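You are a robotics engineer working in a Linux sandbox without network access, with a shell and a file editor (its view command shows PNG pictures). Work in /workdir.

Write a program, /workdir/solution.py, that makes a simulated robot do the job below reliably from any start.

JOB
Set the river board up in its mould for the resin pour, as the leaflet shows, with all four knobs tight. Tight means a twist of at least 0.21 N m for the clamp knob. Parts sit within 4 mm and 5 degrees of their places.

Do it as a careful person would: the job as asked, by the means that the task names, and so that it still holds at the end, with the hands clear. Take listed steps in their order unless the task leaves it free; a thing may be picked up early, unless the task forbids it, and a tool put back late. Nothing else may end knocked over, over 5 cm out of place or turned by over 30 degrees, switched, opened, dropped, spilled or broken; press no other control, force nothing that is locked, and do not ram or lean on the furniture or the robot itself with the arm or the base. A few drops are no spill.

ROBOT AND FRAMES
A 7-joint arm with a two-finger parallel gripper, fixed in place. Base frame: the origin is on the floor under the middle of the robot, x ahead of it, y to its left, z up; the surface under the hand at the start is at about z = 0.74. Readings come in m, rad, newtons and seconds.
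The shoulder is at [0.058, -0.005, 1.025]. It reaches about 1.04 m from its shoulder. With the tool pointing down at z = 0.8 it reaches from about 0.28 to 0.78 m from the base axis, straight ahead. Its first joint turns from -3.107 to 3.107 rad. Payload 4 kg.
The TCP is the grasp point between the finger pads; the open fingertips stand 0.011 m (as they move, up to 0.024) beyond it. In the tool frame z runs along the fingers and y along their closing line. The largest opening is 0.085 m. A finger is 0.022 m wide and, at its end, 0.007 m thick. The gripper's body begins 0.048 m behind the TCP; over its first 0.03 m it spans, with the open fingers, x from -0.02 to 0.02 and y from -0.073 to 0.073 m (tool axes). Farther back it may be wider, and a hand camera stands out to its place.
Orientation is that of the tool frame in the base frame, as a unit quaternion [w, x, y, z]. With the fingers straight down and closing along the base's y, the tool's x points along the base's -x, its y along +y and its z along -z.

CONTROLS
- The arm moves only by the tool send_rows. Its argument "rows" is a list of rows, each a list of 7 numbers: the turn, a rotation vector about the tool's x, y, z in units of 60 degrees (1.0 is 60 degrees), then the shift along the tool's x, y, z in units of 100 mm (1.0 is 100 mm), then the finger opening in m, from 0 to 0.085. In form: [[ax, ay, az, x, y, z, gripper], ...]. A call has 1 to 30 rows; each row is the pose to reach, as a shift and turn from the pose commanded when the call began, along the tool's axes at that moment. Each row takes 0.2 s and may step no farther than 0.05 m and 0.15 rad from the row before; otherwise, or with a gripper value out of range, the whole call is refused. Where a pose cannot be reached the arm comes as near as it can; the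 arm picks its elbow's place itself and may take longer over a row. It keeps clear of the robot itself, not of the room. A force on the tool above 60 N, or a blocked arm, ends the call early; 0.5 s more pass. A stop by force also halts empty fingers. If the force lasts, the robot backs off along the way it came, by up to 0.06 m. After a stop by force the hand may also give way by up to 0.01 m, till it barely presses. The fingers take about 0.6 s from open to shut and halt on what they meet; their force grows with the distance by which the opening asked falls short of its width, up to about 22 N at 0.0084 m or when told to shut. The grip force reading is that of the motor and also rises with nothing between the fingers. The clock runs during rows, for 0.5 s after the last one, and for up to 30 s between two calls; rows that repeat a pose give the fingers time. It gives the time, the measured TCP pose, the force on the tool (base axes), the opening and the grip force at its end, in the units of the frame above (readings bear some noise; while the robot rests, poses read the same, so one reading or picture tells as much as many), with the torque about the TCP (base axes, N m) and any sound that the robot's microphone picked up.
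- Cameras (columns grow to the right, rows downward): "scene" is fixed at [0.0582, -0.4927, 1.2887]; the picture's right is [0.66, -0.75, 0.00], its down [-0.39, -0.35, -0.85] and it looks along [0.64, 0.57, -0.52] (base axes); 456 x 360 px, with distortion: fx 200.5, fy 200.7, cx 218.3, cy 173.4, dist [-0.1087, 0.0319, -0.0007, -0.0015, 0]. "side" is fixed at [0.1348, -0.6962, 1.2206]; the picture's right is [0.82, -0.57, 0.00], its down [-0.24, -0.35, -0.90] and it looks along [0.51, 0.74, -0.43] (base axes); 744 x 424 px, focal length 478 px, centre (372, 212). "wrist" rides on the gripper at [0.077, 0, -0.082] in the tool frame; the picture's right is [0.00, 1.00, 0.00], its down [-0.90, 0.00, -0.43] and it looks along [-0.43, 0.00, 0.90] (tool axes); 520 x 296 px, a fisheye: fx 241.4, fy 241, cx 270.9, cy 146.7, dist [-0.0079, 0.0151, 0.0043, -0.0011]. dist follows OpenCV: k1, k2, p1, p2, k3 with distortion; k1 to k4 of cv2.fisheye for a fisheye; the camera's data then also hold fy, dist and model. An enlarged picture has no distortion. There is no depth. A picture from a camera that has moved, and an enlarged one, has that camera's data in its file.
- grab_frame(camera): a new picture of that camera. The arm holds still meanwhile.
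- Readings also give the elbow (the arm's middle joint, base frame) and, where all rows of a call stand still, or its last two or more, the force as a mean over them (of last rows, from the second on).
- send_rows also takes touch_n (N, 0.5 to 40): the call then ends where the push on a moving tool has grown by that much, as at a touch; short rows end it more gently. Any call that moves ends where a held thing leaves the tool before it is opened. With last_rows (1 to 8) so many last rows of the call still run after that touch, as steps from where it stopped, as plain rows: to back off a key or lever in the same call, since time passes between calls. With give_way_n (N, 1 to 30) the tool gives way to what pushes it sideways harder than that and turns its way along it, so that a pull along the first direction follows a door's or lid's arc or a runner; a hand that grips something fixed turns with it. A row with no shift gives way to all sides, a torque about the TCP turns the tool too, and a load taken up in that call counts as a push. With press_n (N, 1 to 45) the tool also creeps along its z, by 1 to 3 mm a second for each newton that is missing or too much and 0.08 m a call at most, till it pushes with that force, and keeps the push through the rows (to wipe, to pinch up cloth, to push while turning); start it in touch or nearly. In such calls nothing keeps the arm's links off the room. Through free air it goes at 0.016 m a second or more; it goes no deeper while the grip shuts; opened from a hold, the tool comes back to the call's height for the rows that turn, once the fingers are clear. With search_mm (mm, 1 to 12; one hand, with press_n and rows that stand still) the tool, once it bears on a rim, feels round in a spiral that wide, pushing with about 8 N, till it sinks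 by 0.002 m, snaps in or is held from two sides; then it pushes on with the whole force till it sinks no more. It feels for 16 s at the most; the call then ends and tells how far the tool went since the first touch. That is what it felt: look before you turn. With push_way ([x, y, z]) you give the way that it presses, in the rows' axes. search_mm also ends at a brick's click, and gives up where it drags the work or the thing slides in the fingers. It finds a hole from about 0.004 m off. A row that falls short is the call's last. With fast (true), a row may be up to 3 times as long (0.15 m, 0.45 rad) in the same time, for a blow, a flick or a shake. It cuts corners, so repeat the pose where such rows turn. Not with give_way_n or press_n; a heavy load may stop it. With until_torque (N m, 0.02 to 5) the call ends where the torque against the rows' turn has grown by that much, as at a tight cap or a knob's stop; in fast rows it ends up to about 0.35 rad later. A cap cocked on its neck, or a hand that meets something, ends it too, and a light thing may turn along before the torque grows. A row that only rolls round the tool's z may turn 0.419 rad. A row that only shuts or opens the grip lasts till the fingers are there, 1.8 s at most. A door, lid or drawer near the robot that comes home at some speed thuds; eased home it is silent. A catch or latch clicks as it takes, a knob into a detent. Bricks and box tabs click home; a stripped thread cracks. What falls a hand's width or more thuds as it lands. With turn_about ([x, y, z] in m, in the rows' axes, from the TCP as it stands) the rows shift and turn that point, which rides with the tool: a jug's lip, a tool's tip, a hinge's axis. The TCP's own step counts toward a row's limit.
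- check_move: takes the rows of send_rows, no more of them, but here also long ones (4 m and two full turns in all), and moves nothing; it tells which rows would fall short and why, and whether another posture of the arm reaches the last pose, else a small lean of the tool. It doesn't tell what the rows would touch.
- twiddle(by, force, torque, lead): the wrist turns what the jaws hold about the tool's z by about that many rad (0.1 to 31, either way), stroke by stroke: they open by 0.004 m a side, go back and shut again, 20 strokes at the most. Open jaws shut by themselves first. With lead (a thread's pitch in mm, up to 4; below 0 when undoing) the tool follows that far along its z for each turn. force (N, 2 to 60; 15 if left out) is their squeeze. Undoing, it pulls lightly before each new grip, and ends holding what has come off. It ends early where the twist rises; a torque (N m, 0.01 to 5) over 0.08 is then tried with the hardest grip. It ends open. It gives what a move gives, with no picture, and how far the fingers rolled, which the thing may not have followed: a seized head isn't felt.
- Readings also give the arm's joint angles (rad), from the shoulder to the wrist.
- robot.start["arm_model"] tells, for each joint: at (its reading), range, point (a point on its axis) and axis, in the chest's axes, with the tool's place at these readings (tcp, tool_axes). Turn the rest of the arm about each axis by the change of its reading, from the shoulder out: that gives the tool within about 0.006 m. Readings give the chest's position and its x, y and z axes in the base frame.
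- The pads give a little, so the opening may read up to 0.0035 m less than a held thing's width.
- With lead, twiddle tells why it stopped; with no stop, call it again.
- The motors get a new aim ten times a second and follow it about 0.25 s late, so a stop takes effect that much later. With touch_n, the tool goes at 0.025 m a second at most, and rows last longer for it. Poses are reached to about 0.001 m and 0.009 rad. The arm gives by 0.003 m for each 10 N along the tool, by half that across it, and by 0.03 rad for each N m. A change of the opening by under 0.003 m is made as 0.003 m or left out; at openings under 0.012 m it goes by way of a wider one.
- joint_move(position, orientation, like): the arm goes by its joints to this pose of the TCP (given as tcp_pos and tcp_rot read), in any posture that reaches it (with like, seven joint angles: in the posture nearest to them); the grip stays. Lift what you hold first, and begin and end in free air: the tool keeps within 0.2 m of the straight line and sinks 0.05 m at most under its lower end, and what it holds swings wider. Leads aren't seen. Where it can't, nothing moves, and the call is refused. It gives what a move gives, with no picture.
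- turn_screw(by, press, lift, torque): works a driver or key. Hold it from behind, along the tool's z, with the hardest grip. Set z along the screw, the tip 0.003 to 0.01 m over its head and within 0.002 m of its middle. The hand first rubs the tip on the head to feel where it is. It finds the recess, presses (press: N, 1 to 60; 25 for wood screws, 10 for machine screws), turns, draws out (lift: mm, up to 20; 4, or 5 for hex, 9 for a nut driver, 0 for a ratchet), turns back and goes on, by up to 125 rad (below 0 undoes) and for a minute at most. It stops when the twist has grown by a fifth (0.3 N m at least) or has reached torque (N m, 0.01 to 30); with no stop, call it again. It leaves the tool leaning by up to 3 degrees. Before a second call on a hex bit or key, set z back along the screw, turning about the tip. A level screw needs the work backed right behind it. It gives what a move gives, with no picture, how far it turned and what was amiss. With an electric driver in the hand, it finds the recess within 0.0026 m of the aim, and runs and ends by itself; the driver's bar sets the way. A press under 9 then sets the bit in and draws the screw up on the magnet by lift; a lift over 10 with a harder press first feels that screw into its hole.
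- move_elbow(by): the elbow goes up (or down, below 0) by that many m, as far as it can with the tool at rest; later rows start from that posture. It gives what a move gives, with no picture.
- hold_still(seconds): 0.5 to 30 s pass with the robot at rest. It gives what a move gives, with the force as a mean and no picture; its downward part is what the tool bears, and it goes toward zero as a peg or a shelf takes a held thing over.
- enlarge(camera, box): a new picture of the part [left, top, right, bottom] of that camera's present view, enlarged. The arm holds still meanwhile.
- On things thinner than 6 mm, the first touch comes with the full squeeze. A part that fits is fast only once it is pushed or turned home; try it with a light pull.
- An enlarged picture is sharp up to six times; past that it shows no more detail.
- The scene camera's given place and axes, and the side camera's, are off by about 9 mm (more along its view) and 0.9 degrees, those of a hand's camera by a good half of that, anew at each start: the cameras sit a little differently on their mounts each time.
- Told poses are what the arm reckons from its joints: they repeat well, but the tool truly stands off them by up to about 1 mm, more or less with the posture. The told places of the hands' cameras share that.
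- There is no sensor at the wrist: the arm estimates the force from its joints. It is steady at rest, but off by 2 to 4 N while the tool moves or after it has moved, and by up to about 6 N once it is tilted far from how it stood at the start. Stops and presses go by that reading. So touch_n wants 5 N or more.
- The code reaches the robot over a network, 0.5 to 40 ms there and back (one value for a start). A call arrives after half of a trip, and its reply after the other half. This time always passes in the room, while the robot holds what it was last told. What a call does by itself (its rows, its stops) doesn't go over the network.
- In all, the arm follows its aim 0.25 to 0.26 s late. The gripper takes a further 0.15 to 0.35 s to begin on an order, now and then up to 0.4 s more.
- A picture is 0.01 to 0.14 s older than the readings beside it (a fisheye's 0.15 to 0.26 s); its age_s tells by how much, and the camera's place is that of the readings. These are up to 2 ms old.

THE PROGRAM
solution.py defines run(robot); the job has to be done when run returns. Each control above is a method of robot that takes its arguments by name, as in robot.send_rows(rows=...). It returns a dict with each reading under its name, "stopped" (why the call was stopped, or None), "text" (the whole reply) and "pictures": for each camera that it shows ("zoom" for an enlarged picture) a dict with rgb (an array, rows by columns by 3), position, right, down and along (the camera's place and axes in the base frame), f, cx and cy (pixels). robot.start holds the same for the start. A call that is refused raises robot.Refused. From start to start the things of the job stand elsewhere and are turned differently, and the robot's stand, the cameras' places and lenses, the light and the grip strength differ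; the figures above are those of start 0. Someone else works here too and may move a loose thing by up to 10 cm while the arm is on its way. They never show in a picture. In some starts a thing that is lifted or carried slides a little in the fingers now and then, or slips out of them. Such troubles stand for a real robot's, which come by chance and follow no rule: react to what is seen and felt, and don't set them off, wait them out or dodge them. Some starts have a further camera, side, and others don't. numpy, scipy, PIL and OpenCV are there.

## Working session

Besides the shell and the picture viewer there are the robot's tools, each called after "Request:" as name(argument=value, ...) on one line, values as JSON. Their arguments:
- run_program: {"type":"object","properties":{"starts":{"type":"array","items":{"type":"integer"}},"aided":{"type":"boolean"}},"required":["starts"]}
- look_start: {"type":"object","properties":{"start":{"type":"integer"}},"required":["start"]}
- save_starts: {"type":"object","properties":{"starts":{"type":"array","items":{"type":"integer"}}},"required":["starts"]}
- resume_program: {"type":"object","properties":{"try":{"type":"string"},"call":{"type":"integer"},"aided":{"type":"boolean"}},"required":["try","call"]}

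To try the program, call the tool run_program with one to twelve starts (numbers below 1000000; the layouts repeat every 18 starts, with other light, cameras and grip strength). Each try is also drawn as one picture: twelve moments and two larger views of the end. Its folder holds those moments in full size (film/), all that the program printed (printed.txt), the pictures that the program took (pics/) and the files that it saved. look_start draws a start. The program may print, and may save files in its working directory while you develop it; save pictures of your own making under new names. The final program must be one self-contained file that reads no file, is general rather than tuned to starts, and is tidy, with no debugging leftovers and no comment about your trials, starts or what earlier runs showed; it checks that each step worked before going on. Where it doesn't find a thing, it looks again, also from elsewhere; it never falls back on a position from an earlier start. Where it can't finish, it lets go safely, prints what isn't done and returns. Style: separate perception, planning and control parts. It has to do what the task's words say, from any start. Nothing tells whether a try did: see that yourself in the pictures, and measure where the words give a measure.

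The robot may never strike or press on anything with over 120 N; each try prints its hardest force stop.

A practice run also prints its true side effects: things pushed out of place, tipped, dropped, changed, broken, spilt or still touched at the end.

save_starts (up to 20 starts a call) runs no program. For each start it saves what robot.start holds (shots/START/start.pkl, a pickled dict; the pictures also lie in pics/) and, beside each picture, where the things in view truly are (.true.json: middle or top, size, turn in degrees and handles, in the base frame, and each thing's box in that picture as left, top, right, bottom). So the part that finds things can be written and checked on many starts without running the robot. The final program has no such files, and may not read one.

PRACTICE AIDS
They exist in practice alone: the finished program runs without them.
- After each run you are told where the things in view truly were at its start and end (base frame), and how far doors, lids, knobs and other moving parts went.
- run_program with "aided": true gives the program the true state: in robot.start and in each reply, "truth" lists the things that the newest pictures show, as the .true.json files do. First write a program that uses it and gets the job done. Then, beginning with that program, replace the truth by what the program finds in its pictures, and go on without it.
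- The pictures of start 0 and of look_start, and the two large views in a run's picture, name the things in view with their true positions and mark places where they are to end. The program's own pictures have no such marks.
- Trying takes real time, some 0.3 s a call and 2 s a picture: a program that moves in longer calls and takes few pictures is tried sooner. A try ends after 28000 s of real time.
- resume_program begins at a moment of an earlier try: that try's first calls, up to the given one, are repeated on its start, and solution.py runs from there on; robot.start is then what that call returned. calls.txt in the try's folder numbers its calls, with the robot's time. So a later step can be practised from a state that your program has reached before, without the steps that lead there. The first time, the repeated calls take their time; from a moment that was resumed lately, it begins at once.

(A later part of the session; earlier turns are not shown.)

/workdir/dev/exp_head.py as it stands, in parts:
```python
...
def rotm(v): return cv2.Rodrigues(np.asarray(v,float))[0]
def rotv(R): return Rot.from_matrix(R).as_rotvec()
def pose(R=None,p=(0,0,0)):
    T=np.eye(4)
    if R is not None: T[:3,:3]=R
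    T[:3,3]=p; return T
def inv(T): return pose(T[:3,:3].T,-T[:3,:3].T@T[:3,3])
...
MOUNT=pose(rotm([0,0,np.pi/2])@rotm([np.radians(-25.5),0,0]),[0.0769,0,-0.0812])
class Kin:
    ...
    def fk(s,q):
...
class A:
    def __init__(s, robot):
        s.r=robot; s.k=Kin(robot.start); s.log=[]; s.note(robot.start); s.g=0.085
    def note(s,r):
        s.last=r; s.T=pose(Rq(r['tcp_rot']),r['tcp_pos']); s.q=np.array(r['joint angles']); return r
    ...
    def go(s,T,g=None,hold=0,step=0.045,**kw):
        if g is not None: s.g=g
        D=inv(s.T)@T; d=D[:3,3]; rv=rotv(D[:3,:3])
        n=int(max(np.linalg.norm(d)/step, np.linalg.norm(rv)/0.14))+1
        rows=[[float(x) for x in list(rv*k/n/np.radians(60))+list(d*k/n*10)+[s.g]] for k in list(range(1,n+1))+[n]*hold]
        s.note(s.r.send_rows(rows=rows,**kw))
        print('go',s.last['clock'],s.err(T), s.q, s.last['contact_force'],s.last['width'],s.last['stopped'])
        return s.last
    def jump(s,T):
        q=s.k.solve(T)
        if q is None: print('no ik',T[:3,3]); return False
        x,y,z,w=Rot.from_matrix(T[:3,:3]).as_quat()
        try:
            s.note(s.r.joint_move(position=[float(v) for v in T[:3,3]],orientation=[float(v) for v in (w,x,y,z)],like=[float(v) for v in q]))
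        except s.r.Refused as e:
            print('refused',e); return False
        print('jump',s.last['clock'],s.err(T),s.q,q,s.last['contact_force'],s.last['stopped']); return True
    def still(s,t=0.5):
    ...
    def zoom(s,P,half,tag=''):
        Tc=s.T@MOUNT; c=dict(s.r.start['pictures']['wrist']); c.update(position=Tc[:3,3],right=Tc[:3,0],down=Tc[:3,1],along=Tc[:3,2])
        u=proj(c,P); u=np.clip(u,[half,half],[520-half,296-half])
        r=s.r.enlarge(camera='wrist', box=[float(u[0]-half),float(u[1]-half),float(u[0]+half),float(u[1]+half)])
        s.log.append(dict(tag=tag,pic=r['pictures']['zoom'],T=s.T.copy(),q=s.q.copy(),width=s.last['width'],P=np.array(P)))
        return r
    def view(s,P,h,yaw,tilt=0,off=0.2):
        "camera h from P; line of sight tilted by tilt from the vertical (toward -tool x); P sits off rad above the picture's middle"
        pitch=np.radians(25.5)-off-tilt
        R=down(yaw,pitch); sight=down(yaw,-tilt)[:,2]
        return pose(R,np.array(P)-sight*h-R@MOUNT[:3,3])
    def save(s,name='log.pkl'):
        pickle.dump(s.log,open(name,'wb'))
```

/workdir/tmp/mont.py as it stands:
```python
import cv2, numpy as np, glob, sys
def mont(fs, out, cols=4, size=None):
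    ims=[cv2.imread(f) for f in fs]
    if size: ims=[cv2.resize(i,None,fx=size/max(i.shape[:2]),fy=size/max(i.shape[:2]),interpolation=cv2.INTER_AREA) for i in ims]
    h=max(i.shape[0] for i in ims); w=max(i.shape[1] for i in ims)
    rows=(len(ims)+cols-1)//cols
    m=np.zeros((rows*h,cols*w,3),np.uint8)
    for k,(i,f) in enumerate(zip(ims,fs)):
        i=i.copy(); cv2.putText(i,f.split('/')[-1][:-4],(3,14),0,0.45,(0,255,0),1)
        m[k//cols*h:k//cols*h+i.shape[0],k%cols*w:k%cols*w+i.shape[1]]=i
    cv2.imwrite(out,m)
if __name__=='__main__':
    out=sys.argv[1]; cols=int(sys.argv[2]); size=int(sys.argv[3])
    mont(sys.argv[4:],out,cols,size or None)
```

Request:
run_program(starts=[6])

```text
start 6: the program ran to its end; ended at 139 s after 68 calls; force stops 0; side effects: none; picture: runs/005_start6/film.png
truly, at the start (base frame, m): mould base middle [0.48, 0.08, 0.785], turned -90.0 degrees; long mould wall middle [0.45, 0.512, 0.768], turned 0.0 degrees; short mould wall middle [0.726, -0.219, 0.76], turned 13.0 degrees; hold-down bar middle [0.51, -0.128, 0.756], turned -90.0 degrees; long mould wall middle [0.45, 0.463, 0.768], turned 0.0 degrees; short mould wall middle [0.53, -0.293, 0.768], turned -90.0 degrees; hold-down bar middle [0.51, -0.183, 0.756], turned -90.0 degrees; dark wood slab middle [0.45, 0.402, 0.758], turned 0.0 degrees; pale wood slab middle [0.45, 0.307, 0.758], turned 0.0 degrees; bow-tie key middle [0.347, -0.068, 0.759], turned -172.0 degrees; bow-tie key middle [0.314, -0.171, 0.763], turned 70.0 degrees; bow-tie key middle [0.339, -0.238, 0.763], turned -90.0 degrees; pressure pad middle [0.626, -0.374, 0.754], turned 63.0 degrees; pressure pad middle [0.569, -0.385, 0.754], turned 9.0 degrees; pressure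 pad middle [0.552, -0.343, 0.758], turned 99.0 degrees; pressure pad middle [0.425, -0.352, 0.758], turned -90.0 degrees
truly, at the end (base frame, m): mould base middle [0.48, 0.08, 0.785], turned -90.0 degrees; long mould wall middle [0.45, 0.512, 0.768], turned 0.0 degrees; short mould wall middle [0.726, -0.219, 0.76], turned 13.0 degrees; hold-down bar middle [0.51, -0.128, 0.756], turned -90.0 degrees; long mould wall middle [0.45, 0.463, 0.768], turned 0.0 degrees; short mould wall middle [0.53, -0.293, 0.768], turned -90.0 degrees; hold-down bar middle [0.51, -0.183, 0.756], turned -90.0 degrees; dark wood slab middle [0.45, 0.402, 0.758], turned 0.0 degrees; pale wood slab middle [0.45, 0.307, 0.758], turned 0.0 degrees; bow-tie key middle [0.347, -0.068, 0.759], turned -172.0 degrees; bow-tie key middle [0.314, -0.171, 0.763], turned 70.0 degrees; bow-tie key middle [0.339, -0.238, 0.763], turned -90.0 degrees; pressure pad middle [0.626, -0.374, 0.754], turned 63.0 degrees; pressure pad middle [0.569, -0.385, 0.754], turned 9.0 degrees; pressure pad middle [0.552, -0.343, 0.758], turned 99.0 degrees; pressure pad middle [0.425, -0.352, 0.758], turned -90.0 degrees
.1  1.4 -1.7  0.5]
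   mount [ 0.077   0.0002 -0.0815] fk [ 0.1616 -0.7398 -0.2773] 95.60691118240356
jump 104.8 [ 0.1 -0.2 -0.5 -0.7  3.9  5.2] [-0.246  0.312 -0.059  1.557 -0.236  1.328 -1.323] [-0.2772  0.3131 -0.1008  1.5553 -0.2266  1.3274 -1.3291] [2.4, -1.0, 1.1] None
    [ 0.2 -0.2 -0.3  0.4  2.5  2.2]
    [ 0.2 -0.2 -0.4 -1.   3.9  2.4]
   mount [ 0.0769 -0.0001 -0.0809] fk [ 0.0657 -0.5344 -0.3557] 104.9481930732727
jump 117.4 [ 0.4  0.5  0.3  2.2 -1.4  2.7] [-0.354  0.098  0.246  2.026 -0.637  1.129  1.909] [-0.3247  0.0969  0.2823  2.0307 -0.6414  1.1303  1.9201] [1.1, -0.9, 0.9] None
    [ 0.4  0.5  0.2  2.2 -1.4  2.7]
    [ 0.4  0.5  0.3  2.2 -1.4  2.7]
   mount [ 0.077   0.0002 -0.0814] fk [0.5425 0.0327 0.2506] 115.91484904289246
go 122.0 [-1.2 -1.6  0.  -8.3  3.3  2.1] [ 0.382  0.202  0.415  1.754 -0.225  1.126  1.11 ] [-1.4, -1.0, -0.1] 0.0852 None
go 123.5 [ 0.3  1.4  0.1  4.8 -3.4 -1.4] [ 0.379  0.216  0.412  1.735 -0.23   1.147  1.112] [2.0, 0.2, -0.2] 0.0852 None
go 124.2 [-0.2  0.2  0.  -3.1 -0.9 -4.7] [ 0.379  0.209  0.412  1.745 -0.227  1.134  1.114] [0.8, -0.3, 0.6] 0.0852 None
go 125.0 [ 0.6 -0.9  0.   4.3  1.1  3.1] [ 0.372  0.215  0.414  1.74  -0.236  1.143  1.119] [-0.2, -0.8, -1.2] 0.0852 None
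go 125.8 [ 0.1  0.5 -0.3  5.1  3.8  3.1] [ 0.365  0.237  0.41   1.712 -0.244  1.15   1.122] [0.7, 0.9, 0.2] 0.0852 None
    [-0.2  0.5  0.1  3.6  2.9  0.3]
go 127.5 [-0.2  0.5  0.  -6.9 -2.8 -0.5] [ 0.375  0.232  0.41   1.716 -0.232  1.14   1.112] [0.0, -0.1, 0.0] 0.0852 None
    [-0.1  0.4  0.1 -8.9  0.7 -0.6]
go 129.2 [ 0.6  0.1  0.1  0.  -3.5  2.7] [ 0.37   0.241  0.41   1.703 -0.236  1.152  1.115] [-0.5, -2.0, -0.1] 0.0852 None
    [ 0.4  0.2  0.2  0.  -3.5  2.7]
go 130.9 [-0.2 -0.8 -1.   4.1  3.  -6.9] [ 0.36   0.241  0.41   1.709 -0.248  1.15   1.138] [0.6, -2.4, 0.0] 0.0852 None
    [-0.1 -0.8 -0.9  4.1  3.  -6.9]
go 132.6 [ 0.6  0.3  0.4  0.2 -3.6  1. ] [ 0.37   0.241  0.41   1.705 -0.236  1.152  1.114] [-0.7, -0.5, -0.2] 0.0852 None
    [ 0.5  0.3  0.3  0.2 -3.6  1. ]
go 134.3 [-0.8  0.4  0.   3.4  2.9  3. ] [ 0.363  0.236  0.41   1.712 -0.244  1.15   1.122] [0.4, 2.4, 0.9] 0.0852 None
    [-0.6  0.3  0.1  3.4  2.9  3. ]
go 136.1 [ 0.5  0.4  0.2 -0.6 -6.3  0.9] [ 0.37   0.237  0.41   1.709 -0.234  1.15   1.114] [-1.2, 1.4, 0.2] 0.0852 None
    [ 0.4  0.4  0.  -0.6 -6.3  0.9]
go 137.8 [-0.5 -0.3 -0.2 -5.7  7.   2.3] [ 0.372  0.204  0.407  1.752 -0.23   1.126  1.114] [1.6, 1.0, 0.1] 0.0852 None
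    [-0.3 -0.4 -0.1 -5.7  7.   2.3]
```

```bash
cd /workdir; cat runs/005_start6/printed.txt | head -52; ls runs/005_start6; python3 tmp/mont.py tmp/m.png 4 0 runs/005_start6/pics/*zoom.png
```

```text
jump 8.7 [ 0.  -0.1  0.2 -3.8 -0.9 -2.3] [ 0.038  0.133 -0.211  1.599  0.068  1.274 -0.262] [ 0.0965  0.1274 -0.1418  1.6032  0.0541  1.2715 -0.2486] [0.6, 0.0, -0.1] None
    [-0.1  0.   0.4 -3.8 -0.9 -2.3]
    [-0.1  0.   0.3 -3.8 -0.9 -2.3]
   mount [ 0.0772 -0.0004 -0.081 ] fk [ 0.107  -0.4942  0.0386] 11.339882850646973
jump 14.9 [ 0.   0.4  0.3  1.  -3.5 -0.8] [ 0.136  0.154  0.063  1.569 -0.108  1.316  0.749] [ 0.2093  0.1494  0.1522  1.5761 -0.1244  1.3121  0.7651] [1.6, 0.5, -1.7] None
    [-0.1  0.4  0.4  1.  -3.5 -0.8]
    [-0.1  0.4  0.4  1.  -3.5 -0.8]
   mount [ 0.0775  0.0004 -0.081 ] fk [ 0.0591 -0.0508 -0.368 ] 17.81404733657837
jump 20.4 [ 0.   0.2 -0.2 -3.1 -3.5  4.7] [ 0.012  0.258 -0.026  1.438 -0.134  1.438  1.546] [ 0.0458  0.2593  0.0252  1.4351 -0.1528  1.4454  1.5671] [1.3, -0.4, -0.2] None
    [-0.1  0.2 -0.1 -3.1 -3.5  4.7]
    [-0.1  0.2 -0.1 -3.1 -3.5  4.7]
   mount [ 0.0773  0.0001 -0.0811] fk [-0.0824 -0.1836 -0.308 ] 24.118399381637573
jump 25.7 [-0.1  0.1 -0.3 -0.6 -3.1 -1.1] [-0.042  0.391 -0.182  1.257 -0.038  1.592  2.274] [-0.0378  0.3915 -0.172   1.2542 -0.0451  1.5953  2.2762] [0.6, -1.1, -1.5] None
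    [-0.1  0.2 -0.4  1.3 -3.8 -1. ]
    [-0.1  0.3 -0.3 -0.6 -3.1 -1.1]
   mount [ 0.077   0.0006 -0.0814] fk [-0.1516  0.4232 -0.2179] 30.29222583770752
jump 38.8 [ 0.3 -0.1 -0.5 -4.6 -1.8 -1.3] [ 0.332  0.204  0.005  1.51   0.133  1.374 -1.148] [ 0.2987  0.2006 -0.0362  1.5121  0.1414  1.3693 -1.1585] [0.5, -0.8, 1.0] None
    [ 0.3 -0.1 -0.4 -4.6 -1.8 -1.3]
    [ 0.3 -0.1 -0.4 -4.6 -1.8 -1.3]
   mount [ 0.0767 -0.0004 -0.0814] fk [-0.6989  0.0093 -0.507 ] 41.7213568687439
jump 44.1 [-0.1  0.5 -0.1 -1.6 -2.1  2.1] [ 0.421  0.319  0.127  1.353  0.096  1.517 -1.878] [ 0.4462  0.3177  0.1623  1.3561  0.0885  1.5135 -1.8681] [0.2, -1.0, -0.1] None
    [-0.1  0.2 -0.1 -1.6 -2.1  2.1]
    [-0.1  0.2 -0.1 -1.6 -2.1  2.1]
   mount [ 0.0769 -0.0006 -0.0813] fk [ 0.0792 -0.429   0.0822] 48.09416913986206
jump 49.6 [-0.1  0.1  0.3 -0.3 -1.2  2.9] [ 0.267  0.421  0.016  1.201  0.059  1.648 -2.655] [ 0.2536  0.4215 -0.0075  1.2003  0.0701  1.6485 -2.66  ] [0.6, -1.0, -2.0] None
    [-0.2  0.1  0.2 -0.2 -1.2  1. ]
    [-0.2  0.1  0.2 -0.2 -1.2  1. ]
   mount [ 0.0764 -0.0003 -0.0813] fk [ 0.0747  0.3502 -0.9484] 54.7423198223114
jump 65.9 [ 0.3 -0.3 -0.2  1.8 -1.6  1.5] [ 0.08   0.094 -0.492  1.847  0.309  1.115  1.906] [ 0.0952  0.0925 -0.4744  1.8474  0.3014  1.1136  1.9136] [0.3, 0.2, -0.1] None
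    [ 0.4 -0.3 -0.2  1.8 -1.6  1.5]
    [ 0.4 -0.3 -0.2  1.8 -1.6  1.5]
   mount [ 0.0771  0.0003 -0.0813] fk [ 0.2249 -0.7142  0.456 ] 69.29815793037415
jump 81.9 [-0.2 -0.  -0.3  2.8 -2.3  0.4] [-0.119 -0.037 -0.091  1.97  -0.166  0.995 -2.499] [ 0.0204 -0.0382  0.0422  1.9715 -0.1592  0.9972 -2.5061] [0.5, 0.5, -1.2] None
    [-0.2 -0.1 -0.3  2.8 -2.3  0.4]
    [-0.2 -0.1 -0.3  2.8 -2.3  0.4]
   mount [ 0.0765  0.0001 -0.0811] fk [ 0.3023 -0.3009  0.5035] 83.68268465995789
jump 95.0 [ 0.   0.3  0.1  1.4 -1.7  0.5] [ 0.424  0.452 -0.162  1.351  0.286  1.491  0.948] [ 0.4227  0.4512 -0.1641  1.3514  0.2852  1.4903  0.9499] [-1.4, 0.5, -1.3] None
    [ 0.   0.2  0.1  1.4 -1.7  0.5]
    [ 0.   0.2  0.1  1.4 -1.7  0.5]
   mount [ 0.077   0.0002 -0.0815] fk [ 0.1616 -0.7398 -0.2773] 95.60691118240356
jump 104.8 [ 0.1 -0.2 -0.5 -0.7  3.9  5.2] [-0.246  0.312 -0.059  1.557 -0.236  1.328 -1.323] [-0.2772  0.3131 -0.1008  1.5553 -0.2266  1.3274 -1.3291] [2.4, -1.0, 1.1] None
    [ 0.2 -0.2 -0.3  0.4  2.5  2.2]
    [ 0.2 -0.2 -0.4 -1.   3.9  2.4]
   mount [ 0.0769 -0.0001 -0.0809] fk [ 0.0657 -0.5344 -0.3557] 104.9481930732727
jump 117.4 [ 0.4  0.5  0.3  2.2 -1.4  2.7] [-0.354  0.098  0.246  2.026 -0.637  1.129  1.909] [-0.3247  0.0969  0.2823  2.0307 -0.6414  1.1303  1.9201] [1.1, -0.9, 0.9] None
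    [ 0.4  0.5  0.2  2.2 -1.4  2.7]
    [ 0.4  0.5  0.3  2.2 -1.4  2.7]
   mount [ 0.077   0.0002 -0.0814] fk [0.5425 0.0327 0.2506] 115.91484904289246
go 122.0 [-1.2 -1.6  0.  -8.3  3.3  2.1] [ 0.382  0.202  0.415  1.754 -0.225  1.126  1.11 ] [-1.4, -1.0, -0.1] 0.0852 None
go 123.5 [ 0.3  1.4  0.1  4.8 -3.4 -1.4] [ 0.379  0.216  0.412  1.735 -0.23   1.147  1.112] [2.0, 0.2, -0.2] 0.0852 None
go 124.2 [-0.2  0.2  0.  -3.1 -0.9 -4.7] [ 0.379  0.209  0.412  1.745 -0.227  1.134  1.114] [0.8, -0.3, 0.6] 0.0852 None
go 125.0 [ 0.6 -0.9  0.   4.3  1.1  3.1] [ 0.372  0.215  0.414  1.74  -0.236  1.143  1.119] [-0.2, -0.8, -1.2] 0.0852 None
calls.txt
film
film.png
log.pkl
pics
printed.txt
solution.py
```

View /workdir/tmp/m.png

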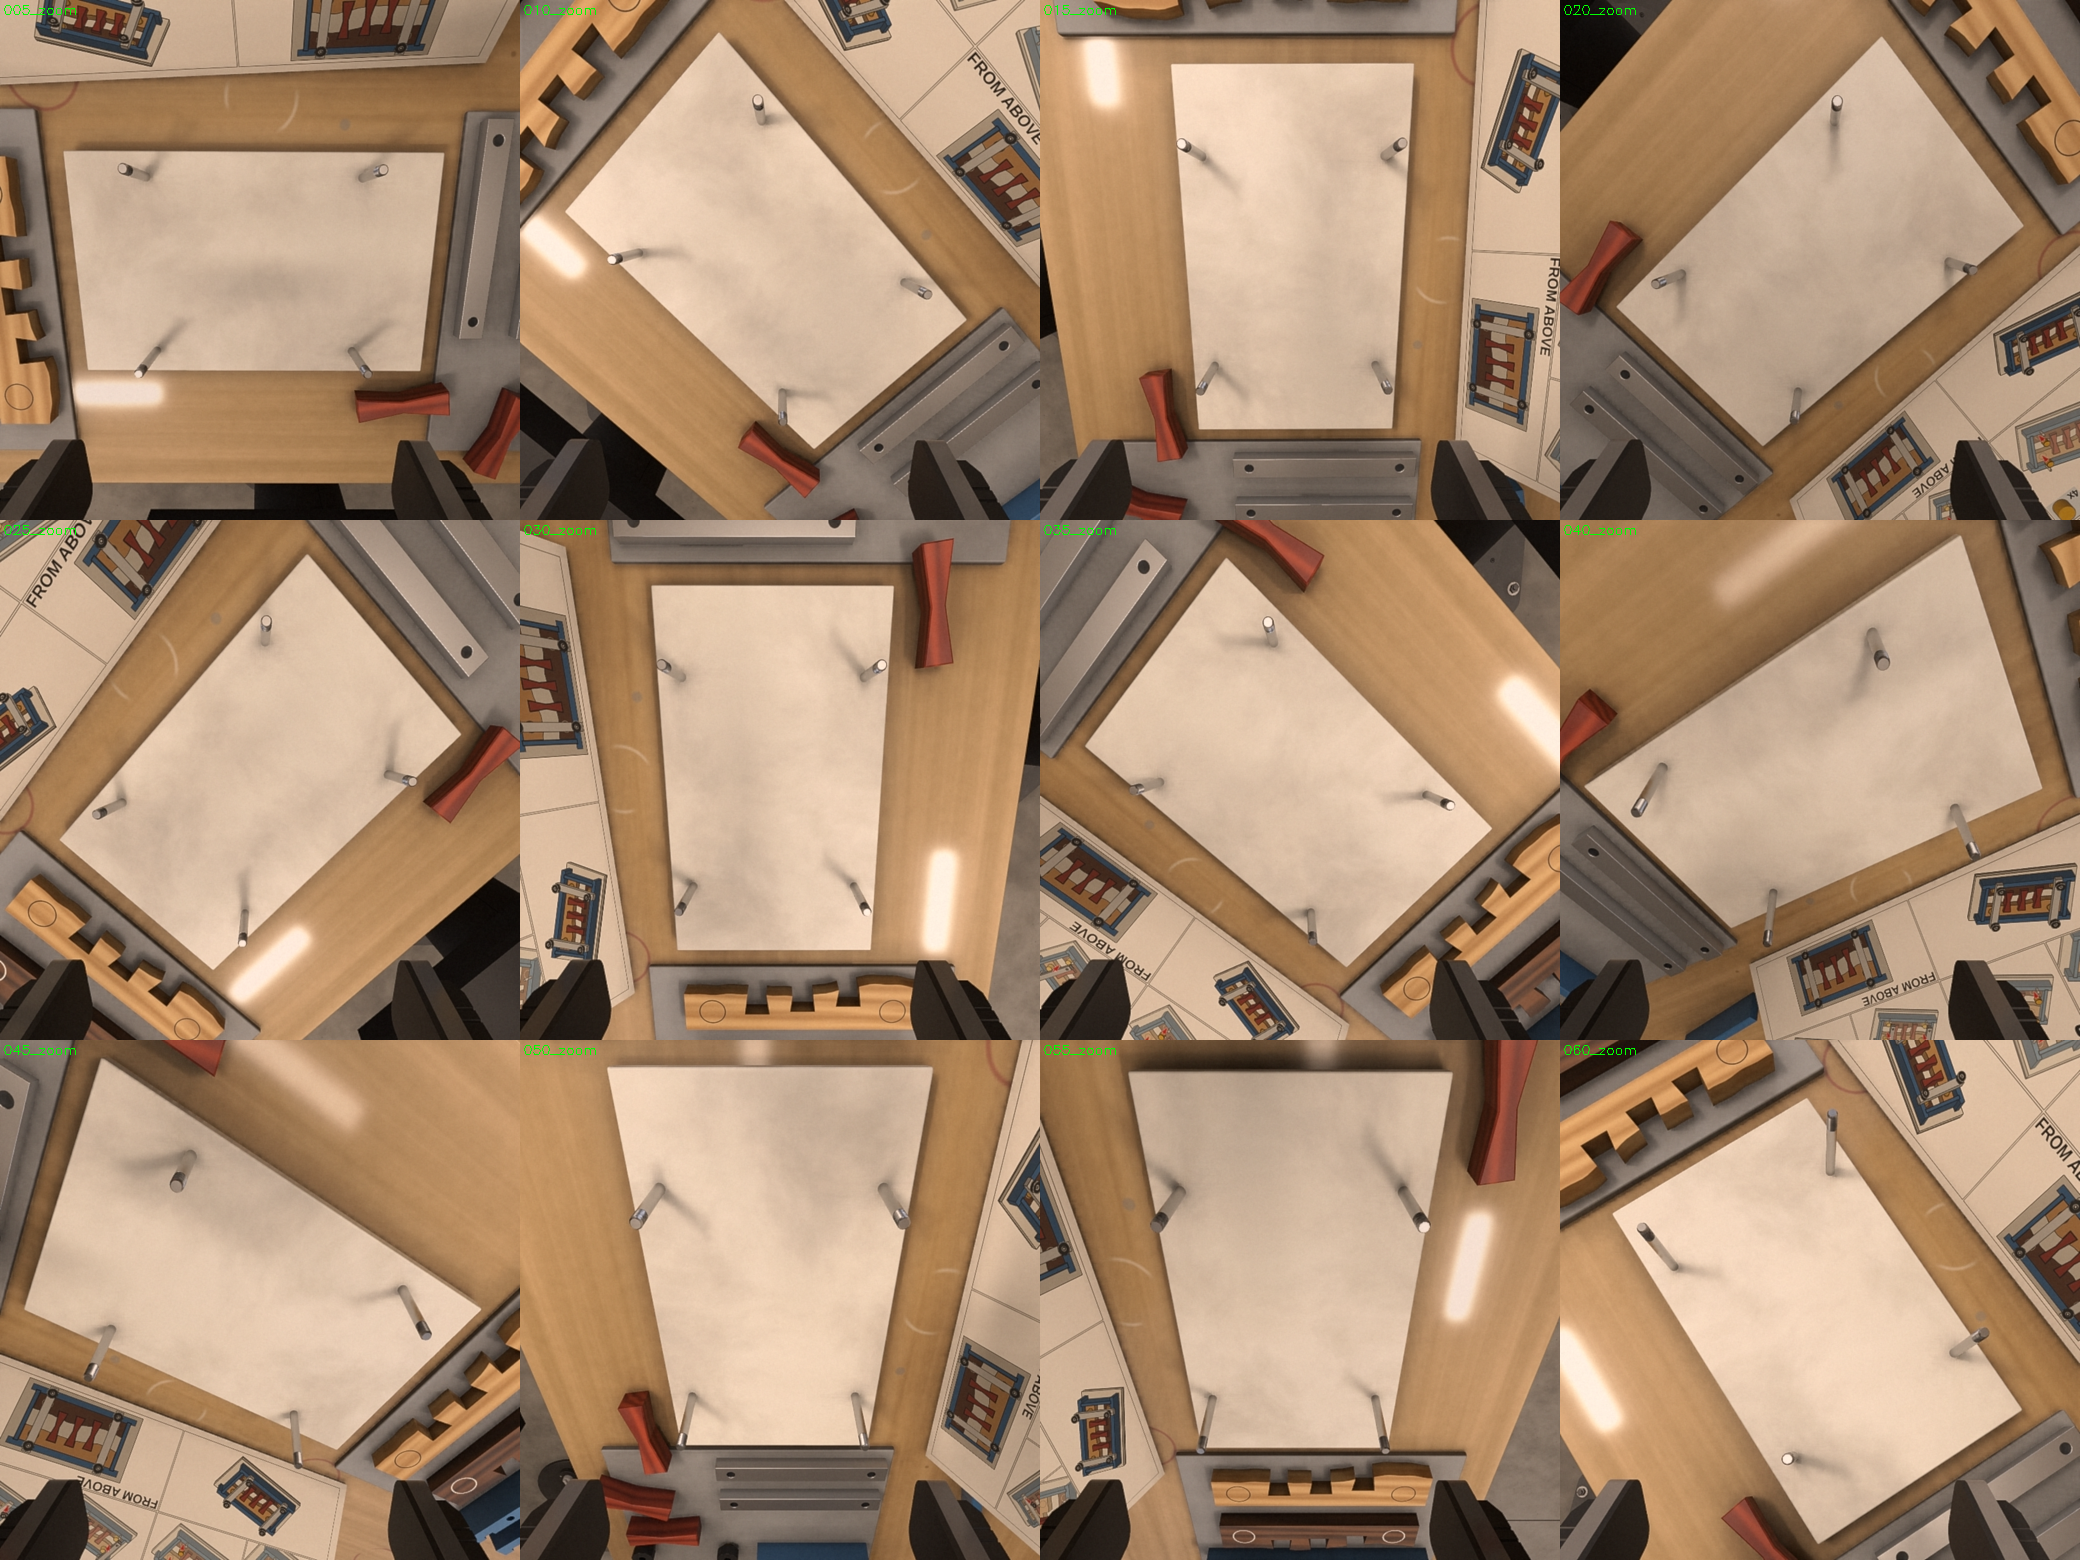

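```bash
cd /workdir; cat > dev/an1.py <<'EOF'
exec(open('dev/exp_head.py').read())
log=pickle.load(open('runs/005_start6/log.pkl','rb'))
start=pickle.load(open('shots/6/start.pkl','rb'))
class R: pass
R.start=start
a=A(R)
B=np.array([0.48,0.08,0.76])
cmd=[a.view(B,0.42,y,0.1) for y in (0,0.8,1.57,2.4,-0.8,-1.57,-2.4)]+[a.view(B,0.38,y,t) for y,t in ((2.6,0.5),(-2.6,0.5),(1.57,0.5),(-1.57,0.5),(1.0,-0.3))]
for l,T in zip(log,cmd):
    c=l['pic']; Tc=pose(np.array([c['right'],c['down'],c['along']]).T,c['position'])
    M=inv(T)@Tc; F=inv(a.k.fk(l['q'])[0])@Tc; G=inv(l['T'])@Tc
    f=lambda M: np.r_[M[:3,3]*1000,rotv(M[:3,:3]@MOUNT[:3,:3].T)*1000].round(2)
    print(f(M),f(F),f(G))
EOF
python3 dev/an1.py
```

```text
[ 77.28  -0.9  -81.24  -4.65   1.08  -2.95] [ 77.19  -1.08 -80.97  -1.93   1.23  -1.68] [ 77.25  -0.41 -81.04  -0.8    1.96  -0.66]
[ 78.09   0.06 -81.02  -0.83  -3.9   -1.68] [ 77.52   0.12 -81.4   -2.88   0.42  -2.04] [ 77.54   0.37 -80.97  -1.84  -0.44  -0.92]
[ 77.8    0.17 -80.66  -5.16  -6.3    4.22] [ 77.38   0.26 -81.53  -1.7   -0.84  -0.28] [ 77.32   0.14 -81.1   -2.05  -2.84  -0.44]
[ 77.5    0.59 -80.81   1.83  -5.63  -1.47] [ 76.56   0.28 -81.74  -0.22  -2.     1.56] [ 76.97   0.56 -81.43   2.39  -2.54  -0.37]
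[ 77.04  -1.04 -80.77  -4.82   0.1   -1.72] [ 77.17  -0.61 -81.89   1.95   2.71   0.84] [ 76.67  -0.39 -81.39  -0.26   1.95  -0.37]
[ 76.84  -0.47 -81.    -2.09  -0.91   1.72] [ 76.42  -0.28 -81.27   0.81   1.31   1.1 ] [ 76.86  -0.58 -81.28  -0.46   1.23  -0.38]
[ 76.67  -0.06 -81.33   1.23  -1.15   2.03] [ 76.86  -0.35 -82.16   3.62  -0.23   0.92] [ 76.41  -0.32 -81.29   1.4    0.07   0.99]
[ 76.82   0.54 -80.89   3.09  -3.95  -0.09] [ 77.59   0.74 -81.22   0.94   0.02  -2.37] [ 77.12   0.33 -81.33   1.24  -2.32  -1.56]
[ 77.02   0.37 -80.73   3.41  -0.77   0.14] [ 76.74   0.44 -80.71   0.93   1.87  -1.44] [ 76.54   0.09 -81.14   0.59   1.53  -0.28]
[ 77.35   0.35 -81.54  -1.36  -2.71   1.2 ] [ 77.65  -0.06 -82.01  -1.64  -0.66  -1.32] [ 77.03   0.18 -81.52  -2.74  -1.05   0.75]
[ 76.89  -0.25 -80.91   0.95   5.52   2.35] [ 76.26  -0.22 -81.19   0.86   2.13  -0.94] [ 76.91  -0.12 -80.94   1.98   1.57   0.  ]
[ 77.81   0.66 -81.2    0.42  -1.51   1.38] [ 76.65  -0.04 -81.32  -0.76  -0.45  -0.38] [ 77.03   0.24 -81.39  -1.76  -0.14  -1.37]
```

```bash
cd /workdir; cat > dev/an2.py <<'EOF'
exec(open('dev/exp_head.py').read())
from scipy.optimize import least_squares
from scipy.ndimage import map_coordinates
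log=pickle.load(open('runs/005_start6/log.pkl','rb'))
start=pickle.load(open('shots/6/start.pkl','rb'))
class R: pass
R.start=start
a=A(R)
B=np.array([0.48,0.08,0.76])
cmd=[a.view(B,0.42,y,0.1) for y in (0,0.8,1.57,2.4,-0.8,-1.57,-2.4)]+[a.view(B,0.38,y,t) for y,t in ((2.6,0.5),(-2.6,0.5),(1.57,0.5),(-1.57,0.5),(1.0,-0.3))]
def ex(v): return pose(rotm(v[3:]),v[:3])
def camT(c): return pose(Rot.from_matrix(np.array([c['right'],c['down'],c['along']]).T).as_matrix(),c['position'])
def pj(c,Tc,P):
    X=(P-Tc[:3,3])@Tc[:3,:3]; return X[:,:2]/X[:,2:]*c['f']+[c['cx'],c['cy']]
C=np.array([[-.165,-.1,0],[.165,-.1,0],[.165,.1,0],[-.165,.1,0]])
t=np.linspace(0.04,0.96,40)[:,None]
P=np.vstack([C[i]+(C[(i+1)%4]-C[i])*t for i in range(4)]); D=np.vstack([np.tile(C[(i+1)%4]-C[i],(40,1)) for i in range(4)])
TB=pose(rotm([0,0,-np.pi/2]),[0.48,0.08,0.755])
def app(T,P): return P@T[:3,:3].T+T[:3,3]
def meas(c,Tc,TB,rng):
    g=c['rgb'][:,:,2].astype(np.float32)
    u=pj(c,Tc,app(TB,P)); d=pj(c,Tc,app(TB,P+D*1e-3))-u; d/=np.linalg.norm(d,axis=1)[:,None]
    n=np.c_[d[:,1],-d[:,0]]; n*=np.sign(((u-u.mean(0))*n).sum(1))[:,None]
    s=np.arange(-rng,rng+.01,0.25)
    X=u[:,None]+n[:,None]*s[None,:,None]
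    v=map_coordinates(cv2.GaussianBlur(g,(0,0),0.7),[X[...,1]-0.5,X[...,0]-0.5],order=3,mode='nearest')
    gr=-np.gradient(v,axis=1); k=gr[:,1:-1].argmax(1)+1; i=np.arange(len(k))
    a_,b_,c_=gr[i,k-1],gr[i,k],gr[i,k+1]; o=s[k]+0.25*0.5*(a_-c_)/(a_-2*b_+c_-1e-9)
    return u+n*o[:,None],n
obs=[];pnp=[]
for l in log:
    c=l['pic']; Tc=camT(c)
    for rng in (20,6,2):
        m,n=meas(c,Tc,TB,rng)
        r=least_squares(lambda v:((pj(c,Tc@ex(v),app(TB,P))-m)*n).sum(1),np.zeros(6),loss='cauchy',f_scale=rng/20)
        Tc=Tc@ex(r.x)
    print('pnp',np.median(np.abs(r.fun)).round(3),end=' ')
    obs.append((m,n)); pnp.append(Tc)
print()
for name,tools in (('cam',[camT(l['pic'])@inv(MOUNT) for l in log]),('tcp',[l['T'] for l in log]),('fk',[a.k.fk(l['q'])[0] for l in log]),('cmd',cmd)):
    def res(v):
        return np.concatenate([((pj(l['pic'],T@MOUNT@ex(v[:6]),app(TB@ex(v[6:12]),P))-m)*n).sum(1) for l,T,(m,n) in zip(log,tools,obs)])
    r=least_squares(res,np.zeros(12),loss='soft_l1',f_scale=0.3)
    print(name,np.median(np.abs(r.fun)),r.x*1000)
    for T,Tc in zip(tools,pnp):
        E=inv(T)@(TB@ex(r.x[6:])@inv(TB)@Tc)@inv(MOUNT@ex(r.x[:6]))
        # error as seen at the base centre, world frame
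        W=T@E@inv(T); pb=np.r_[B,1]
        if name in('cam','tcp'): print('    ',((W@pb-pb)[:3]*1000).round(2),(rotv(W[:3,:3])*1000).round(2),(T[:3,:3]@E[:3,3]*1000).round(2))
EOF
python3 dev/an2.py
```

```text
pnp 0.046 pnp 0.046 pnp 0.06 pnp 0.024 pnp 0.042 pnp 0.037 pnp 0.044 pnp 0.037 pnp 0.038 pnp 0.041 pnp 0.046 pnp 0.034 
cam 0.13257310670481154 [  4.7451   0.3988 -11.3183   7.2862   3.4174  -7.1719  -0.0697   0.8111   4.1093   1.7662  -3.0616   5.6752]
     [-0.14 -0.15  0.24] [-0.14  2.62 -0.06] [ 0.72 -0.1   0.3 ]
     [-0.13  0.02  0.14] [ 0.26  2.07 -0.29] [ 0.54 -0.07  0.16]
     [-0.06  0.14  0.03] [0.02 2.48 0.03] [0.75 0.13 0.03]
     [ 0.1  -0.05 -0.05] [-1.06 -1.15  0.1 ] [-0.27  0.3  -0.02]
     [0.16 0.08 0.12] [-1.8   0.88  0.11] [0.44 0.66 0.1 ]
     [0.07 0.09 0.32] [-2.97 -1.68 -0.21] [-0.47  1.06  0.26]
     [-0.16  0.44 -0.01] [-2.29 -2.01 -0.22] [-0.81  1.19 -0.02]
     [ 0.2 -0.1 -0.5] [-0.12 -2.63 -0.18] [-0.52 -0.05 -0.7 ]
     [ 0.08 -0.07 -0.13] [-0.19 -1.86  0.01] [-0.43 -0.02 -0.27]
     [ 0.09  0.01 -0.39] [ 0.02 -0.89 -0.63] [-0.1   0.01 -0.39]
     [-0.19 -0.11  0.69] [-3.26  0.77  0.23] [0.04 0.78 0.97]
     [0.06 0.27 0.03] [-3.09  1.84  0.47] [0.58 1.02 0.52]
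tcp 0.19484346706338918 [  6.742   -0.5431 -11.724    4.9698  -1.9867  -2.2593  -0.4552   0.0484   4.4301  -1.1501   0.0089  -0.8687]
     [0.22 0.37 0.13] [-1.67  1.28  0.24] [0.64 0.91 0.16]
     [ 0.19 -0.05  0.1 ] [ 0.75 -0.4   0.1 ] [ 0.06 -0.3   0.08]
     [ 0.07 -0.31  0.19] [ 2.52 -0.4  -0.08] [-0.06 -1.13  0.13]
     [-0.2  -0.76  0.38] [2.89 0.68 0.55] [ 0.03 -1.7   0.32]
     [0.   0.36 0.27] [-4.57  3.75  0.21] [1.22 1.85 0.25]
     [-0.22  0.07  0.43] [-3.43  5.49 -0.16] [1.57 1.19 0.35]
     [0.21 0.36 0.09] [ 0.78  4.17 -1.27] [1.59 0.08 0.03]
     [-0.07 -0.34  0.17] [2.42 0.62 1.71] [ 0.03 -1.13  0.33]
     [-0.42  0.02 -0.2 ] [1.18 4.55 0.81] [ 0.86 -0.36  0.08]
     [0.16 0.03 0.25] [ 4.34 -1.8   0.02] [-0.34 -1.16  0.62]
     [0.18 0.03 0.31] [-4.07  2.82  0.44] [0.99 1.15 0.66]
     [-0.13  0.18  0.3 ] [-2.55 -3.21 -1.47] [-1.12  0.94  0.36]
fk 0.4059099945218604 [  6.9551   1.2354 -13.1785   7.5199  -5.7177  12.2209  -0.034    0.0581   6.1995  -0.2592   2.0657 -15.5963]
cmd 0.40530225757781047 [  3.7214  -0.7064 -12.6972   2.8402   9.56   -21.4087  -0.9031  -0.0016   5.3272   4.0127  -0.688   21.9121]
```

```bash
cd /workdir; cat > dev/an3.py <<'EOF'
src=open('dev/an2.py').read().split("for name,tools in")[0]
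exec(src)
def pj2(c,Tc,P,w):
    X=(P-Tc[:3,3])@Tc[:3,:3]; x=X[:,:2]/X[:,2:]
    x=x*(1+w[3]*(x**2).sum(1))[:,None]
    return (x*(1+w[0])+w[1:3])*c['f']+[c['cx'],c['cy']]
# free poses: intrinsics from pictures alone
def res(v):
    w=v[:4]; S=np.array([1,1+v[5],1])
    return np.concatenate([((pj2(l['pic'],T@ex(v[6+6*i:12+6*i]),app(TB,P*S),w)-m)*n).sum(1)+v[4] for i,(l,T,(m,n)) in enumerate(zip(log,pnp,obs))])
r=least_squares(res,np.zeros(6+72),loss='soft_l1',f_scale=0.1,x_scale='jac'); 
cov=np.linalg.inv(r.jac.T@r.jac)*0.06**2
print('free',np.median(np.abs(r.fun)),r.x[:6],np.sqrt(np.diag(cov))[:12])
for name,tools in (('cam',[camT(l['pic'])@inv(MOUNT) for l in log]),('tcp',[l['T'] for l in log])):
  for use in ([0,0,0,0,0],[0,0,0,0,1],[1,0,0,0,1],[1,1,1,0,1],[1,1,1,1,1]):
    def res(v):
        w=v[12:17]*use
        return np.r_[np.concatenate([((pj2(l['pic'],T@MOUNT@ex(v[:6]),app(TB@ex(v[6:12]),P),w)-m)*n).sum(1)+w[4] for l,T,(m,n) in zip(log,tools,obs)]),v[12:]*1e-3]
    r=least_squares(res,np.zeros(17),loss='soft_l1',f_scale=0.3,x_scale='jac')
    print(name,np.median(np.abs(r.fun)).round(3),(r.x*1000).round(1))
EOF
python3 dev/an3.py
```

```text
pnp 0.046 pnp 0.046 pnp 0.06 pnp 0.024 pnp 0.042 pnp 0.037 pnp 0.044 pnp 0.037 pnp 0.038 pnp 0.041 pnp 0.046 pnp 0.034 
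free 0.031030340059832823 [ 0.001   0.0006  0.0002  0.0005 -0.3473  0.0005] [0.001  0.0001 0.0003 0.0003 0.1993 0.0007 0.0002 0.0002 0.0002 0.0004 0.0003 0.0001]
cam 0.132 [  4.7   0.4 -11.3   7.3   3.4  -7.2  -0.1   0.8   4.1   1.8  -3.1   5.7   0.    0.    0.    0.    0. ]
cam 0.137 [   4.7    0.4  -11.     7.4    3.4   -7.    -0.1    0.8    4.3    2.3   -3.1    5.5    0.     0.     0.     0.  -175.4]
cam 0.132 [   4.8    0.4  -11.4    7.6    3.3   -7.1   -0.1    0.8    4.2    2.5   -3.1    5.6    1.6    0.     0.     0.  -231.9]
cam 0.131 [   4.8    0.3  -10.7    8.9    3.1   -7.2   -0.1    0.8    4.3    2.5   -3.1    5.6   -0.1   -0.3   -1.8    0.  -230.4]
cam 0.129 [   4.8    0.3  -10.4    7.3    3.2   -7.2   -0.1    0.8    4.3    2.4   -3.2    5.7   -0.1   -0.2   -0.1   -3.4 -301.9]
tcp 0.194 [  6.7  -0.5 -11.7   5.   -2.   -2.3  -0.5   0.    4.4  -1.2   0.   -0.9   0.    0.    0.    0.    0. ]
tcp 0.186 [   6.8   -0.6  -11.     5.3   -2.1   -2.2   -0.5    0.     4.8   -0.2   -0.1   -1.     0.     0.     0.     0.  -424.1]
tcp 0.186 [   6.7   -0.6  -10.7    5.1   -2.1   -2.1   -0.5    0.     4.9   -0.3   -0.1   -1.1   -1.2   -0.     0.     0.  -385.2]
tcp 0.183 [   6.6   -0.5  -11.2    4.3   -2.8   -1.8   -0.4    0.     4.8   -0.4   -0.1   -1.4   -0.2   -1.     1.1    0.  -383.4]
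tcp 0.183 [   6.7   -0.4  -11.7    7.1   -3.1   -1.8   -0.4    0.     4.8   -0.2    0.    -1.5   -0.2   -1.2   -1.7    5.9 -255. ]
```

```bash
cd /workdir; python3 - <<'EOF'
s=open('dev/exp_head.py').read()
s=s.replace("s.note(robot.start); s.g=0.085","s.note(robot.start); s.g=0.085; s.C=s.T.copy()")
s=s.replace("D=inv(s.T)@T; d=D[:3,3]","D=inv(s.C)@T; s.C=T.copy(); d=D[:3,3]")
s=s.replace("        print('jump'","        s.C=T.copy(); print('jump'")
s=s.replace("Tc=s.T@MOUNT; c=dict","Tc=s.T@MOUNT@s.cal; c=dict").replace("s.log=[];","s.log=[]; s.cal=np.eye(4);")
s=s.replace("T=s.T.copy(),q","T=s.T.copy(),C=s.C.copy(),q")
open('dev/exp_head.py','w').write(s)
EOF
cat dev/exp_head.py > solution.py; cat >> solution.py <<'EOF'
def run(robot):
    a=A(robot); t0=time.time()
    a.cal=pose(rotm([0.0073,0.0034,-0.005]),[0.0047,0.0004,-0.011])
    def shot(P,h,yaw,tilt,half,tag,off=0.2):
        T=a.view(P,h,yaw,tilt,off)
        a.go(T,hold=2)
        a.zoom(P,half,tag)
    a.jump(a.view([0.45,0.35,0.768],0.3,0,0))
    shot([0.45,0.355,0.768],0.30,0,0,110,'slabs')
    for y in (0.307,0.402):
        for x in (0.365,0.42,0.48,0.535):
            shot([x,y,0.768],0.2,0,0,55,'slab')
    shot([0.45,0.487,0.788],0.30,0,0,125,'walls')
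    for x in (0.335,0.565):
        shot([x,0.463,0.788],0.18,0,0,55,'wall')
    for x,y in ((0.402,0.177),(0.558,0.177),(0.558,-0.017),(0.402,-0.017)):
        shot([x,y,0.82],0.16,0,0,30,'stud')
    shot([0.402,-0.017,0.81],0.16,0,0.8,60,'stud')
    shot([0.51,-0.155,0.764],0.25,0,0,100,'bars')
    shot([0.432,-0.128,0.764],0.16,0,0,35,'bar')
    shot([0.588,-0.128,0.764],0.16,0,0,35,'bar')
    shot([0.339,-0.238,0.778],0.18,0,0,70,'key')
    shot([0.53,-0.293,0.788],0.2,0,0,100,'short')
    shot([0.40,-0.33,0.76],0.28,0,0,120,'small')
    T=a.C.copy()
    for d in (0.01,0.001,0.0005,0.0003,-0.0003,-0.0005,-0.001,-0.01):
        T[0,3]+=d; a.go(T,hold=1); a.zoom([0.40,-0.33,0.76],60,'step')
    a.save()
EOF
```

```text
(no output)
```

Request:
run_program(starts=[6])

```text
start 6: the program ran to its end; ended at 59 s after 63 calls; force stops 0; side effects: none; picture: runs/006_start6/film.png
truly, at the start (base frame, m): mould base middle [0.48, 0.08, 0.785], turned -90.0 degrees; long mould wall middle [0.45, 0.512, 0.768], turned 0.0 degrees; short mould wall middle [0.726, -0.219, 0.76], turned 13.0 degrees; hold-down bar middle [0.51, -0.128, 0.756], turned -90.0 degrees; long mould wall middle [0.45, 0.463, 0.768], turned 0.0 degrees; short mould wall middle [0.53, -0.293, 0.768], turned -90.0 degrees; hold-down bar middle [0.51, -0.183, 0.756], turned -90.0 degrees; dark wood slab middle [0.45, 0.402, 0.758], turned 0.0 degrees; pale wood slab middle [0.45, 0.307, 0.758], turned 0.0 degrees; bow-tie key middle [0.347, -0.068, 0.759], turned -172.0 degrees; bow-tie key middle [0.314, -0.171, 0.763], turned 70.0 degrees; bow-tie key middle [0.339, -0.238, 0.763], turned -90.0 degrees; pressure pad middle [0.626, -0.374, 0.754], turned 63.0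 degrees; pressure pad middle [0.569, -0.385, 0.754], turned 9.0 degrees; pressure pad middle [0.552, -0.343, 0.758], turned 99.0 degrees; pressure pad middle [0.425, -0.352, 0.758], turned -90.0 degrees
truly, at the end (base frame, m): mould base middle [0.48, 0.08, 0.785], turned -90.0 degrees; long mould wall middle [0.45, 0.512, 0.768], turned 0.0 degrees; short mould wall middle [0.726, -0.219, 0.76], turned 13.0 degrees; hold-down bar middle [0.51, -0.128, 0.756], turned -90.0 degrees; long mould wall middle [0.45, 0.463, 0.768], turned 0.0 degrees; short mould wall middle [0.53, -0.293, 0.768], turned -90.0 degrees; hold-down bar middle [0.51, -0.183, 0.756], turned -90.0 degrees; dark wood slab middle [0.45, 0.402, 0.758], turned 0.0 degrees; pale wood slab middle [0.45, 0.307, 0.758], turned 0.0 degrees; bow-tie key middle [0.347, -0.068, 0.759], turned -172.0 degrees; bow-tie key middle [0.314, -0.171, 0.763], turned 70.0 degrees; bow-tie key middle [0.339, -0.238, 0.763], turned -90.0 degrees; pressure pad middle [0.626, -0.374, 0.754], turned 63.0 degrees; pressure pad middle [0.569, -0.385, 0.754], turned 9.0 degrees; pressure pad middle [0.552, -0.343, 0.758], turned 99.0 degrees; pressure pad middle [0.425, -0.352, 0.758], turned -90.0 degrees
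 -1.7 -0.6 -2.2] [ 0.949  0.675 -0.506  1.628  0.684  0.967 -1.765] [0.4, -1.7, 0.1] 0.0852 None
go 30.1 [ 0.4  0.2  0.1 -1.7 -0.6 -2.2] [ 0.66   0.897 -0.49   1.162  0.663  1.089 -1.255] [-0.5, 0.5, 1.4] 0.0852 None
go 32.6 [ 0.1 -0.5  0.4 -1.7 -0.6 -2.2] [ 0.216  0.264 -0.564  2.276  0.623  0.545 -1.272] [-0.1, 1.3, -0.7] 0.0852 None
go 34.3 [ 0.1 -0.1 -0.3 -1.7 -0.6 -2.2] [ 0.063  0.522 -0.543  1.878  0.63   0.684 -0.986] [0.9, 1.1, 0.1] 0.0852 None
go 36.2 [ 0.5 -0.3  0.2 -1.7 -0.6 -2.2] [-0.522  0.468 -0.641  2.002  0.543  0.567 -0.464] [-1.5, 0.9, 0.1] 0.0852 None
go 38.0 [ 0.2  0.3 -0.1 -1.7  1.7 -2.2] [-0.857  0.164 -0.853  2.44   0.34   0.365 -0.279] [0.2, 0.5, 0.5] 0.0852 None
go 40.1 [ 0.5 -0.1  0.2 -3.   1.9 -3.3] [-0.379  0.77  -0.59   1.543  0.304  1.504 -0.29 ] [-0.7, -0.3, -0.8] 0.0852 None
go 42.2 [ 0.4 -0.5 -0.2  4.2 -2.5 -1.5] [-1.018  0.396 -0.735  1.986  0.297  0.642  0.134] [-1.0, 1.1, 1.4] 0.0852 None
go 43.8 [ 0.3  0.4  0.3  4.2 -2.5 -1.5] [-0.883  0.426 -0.499  2.356  0.463  0.208  0.003] [0.5, -0.3, 1.3] 0.0852 None
go 45.5 [ 0.3  0.1 -0.1  4.2 -4.5 -1.5] [-0.632  0.634 -0.459  1.902  0.452  0.459 -0.101] [0.7, 0.1, 0.6] 0.0852 None
go 47.8 [-0.4  0.1 -0.1  0.2 -0.6 -2. ] [-1.71   0.433 -0.892  2.292  0.346  0.431  0.588] [-0.5, -0.5, -0.5] 0.0852 None
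go 49.7 [ 0.1 -0.1 -0.5  0.2 -0.6 -2. ] [-1.182  0.635 -0.723  1.73   0.401  0.735  0.332] [0.2, 0.2, -0.2] 0.0852 None
go 51.5 [ 0.1  0.4 -0.2  0.5 -0.6 -4. ] [-1.653  0.482 -0.913  1.838  0.265  0.838  0.67 ] [0.1, 1.2, 0.7] 0.0852 None
go 52.4 [ 0.8  0.1  0.3  0.2 -0.6 -2. ] [-1.614  0.492 -0.899  1.819  0.272  0.843  0.648] [-1.3, 2.3, 0.3] 0.0852 None
go 53.3 [ 0.7 -0.5  0.2  0.5 -0.6 -4. ] [-1.611  0.492 -0.899  1.817  0.272  0.843  0.646] [-1.1, 1.1, 0.8] 0.0852 None
go 54.2 [ 0.2 -0.5  0.2  0.5 -0.6 -4. ] [-1.611  0.492 -0.899  1.817  0.272  0.843  0.646] [-0.9, 1.1, 0.6] 0.0852 None
go 55.2 [-0.1 -0.5  0.2  0.5 -0.6 -4. ] [-1.611  0.492 -0.899  1.817  0.272  0.843  0.646] [-1.1, 1.0, 0.8] 0.0852 None
go 56.1 [ 0.2 -0.5  0.2  0.5 -0.6 -4. ] [-1.611  0.492 -0.899  1.817  0.272  0.843  0.646] [-1.0, 1.1, 0.8] 0.0852 None
go 57.0 [ 0.7 -0.5  0.2  0.5 -0.6 -4. ] [-1.611  0.492 -0.899  1.817  0.272  0.843  0.646] [-1.1, 1.0, 0.8] 0.0852 None
go 57.9 [ 0.   0.   0.1 -1.7 -0.6 -2.2] [-1.616  0.49  -0.901  1.82   0.272  0.841  0.648] [0.2, -0.5, -0.5] 0.0852 None
go 58.9 [ 0.2  0.4  0.   0.2 -0.6 -2. ] [-1.649  0.48  -0.909  1.838  0.262  0.838  0.674] [0.8, -0.9, -0.5] 0.0852 None
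```

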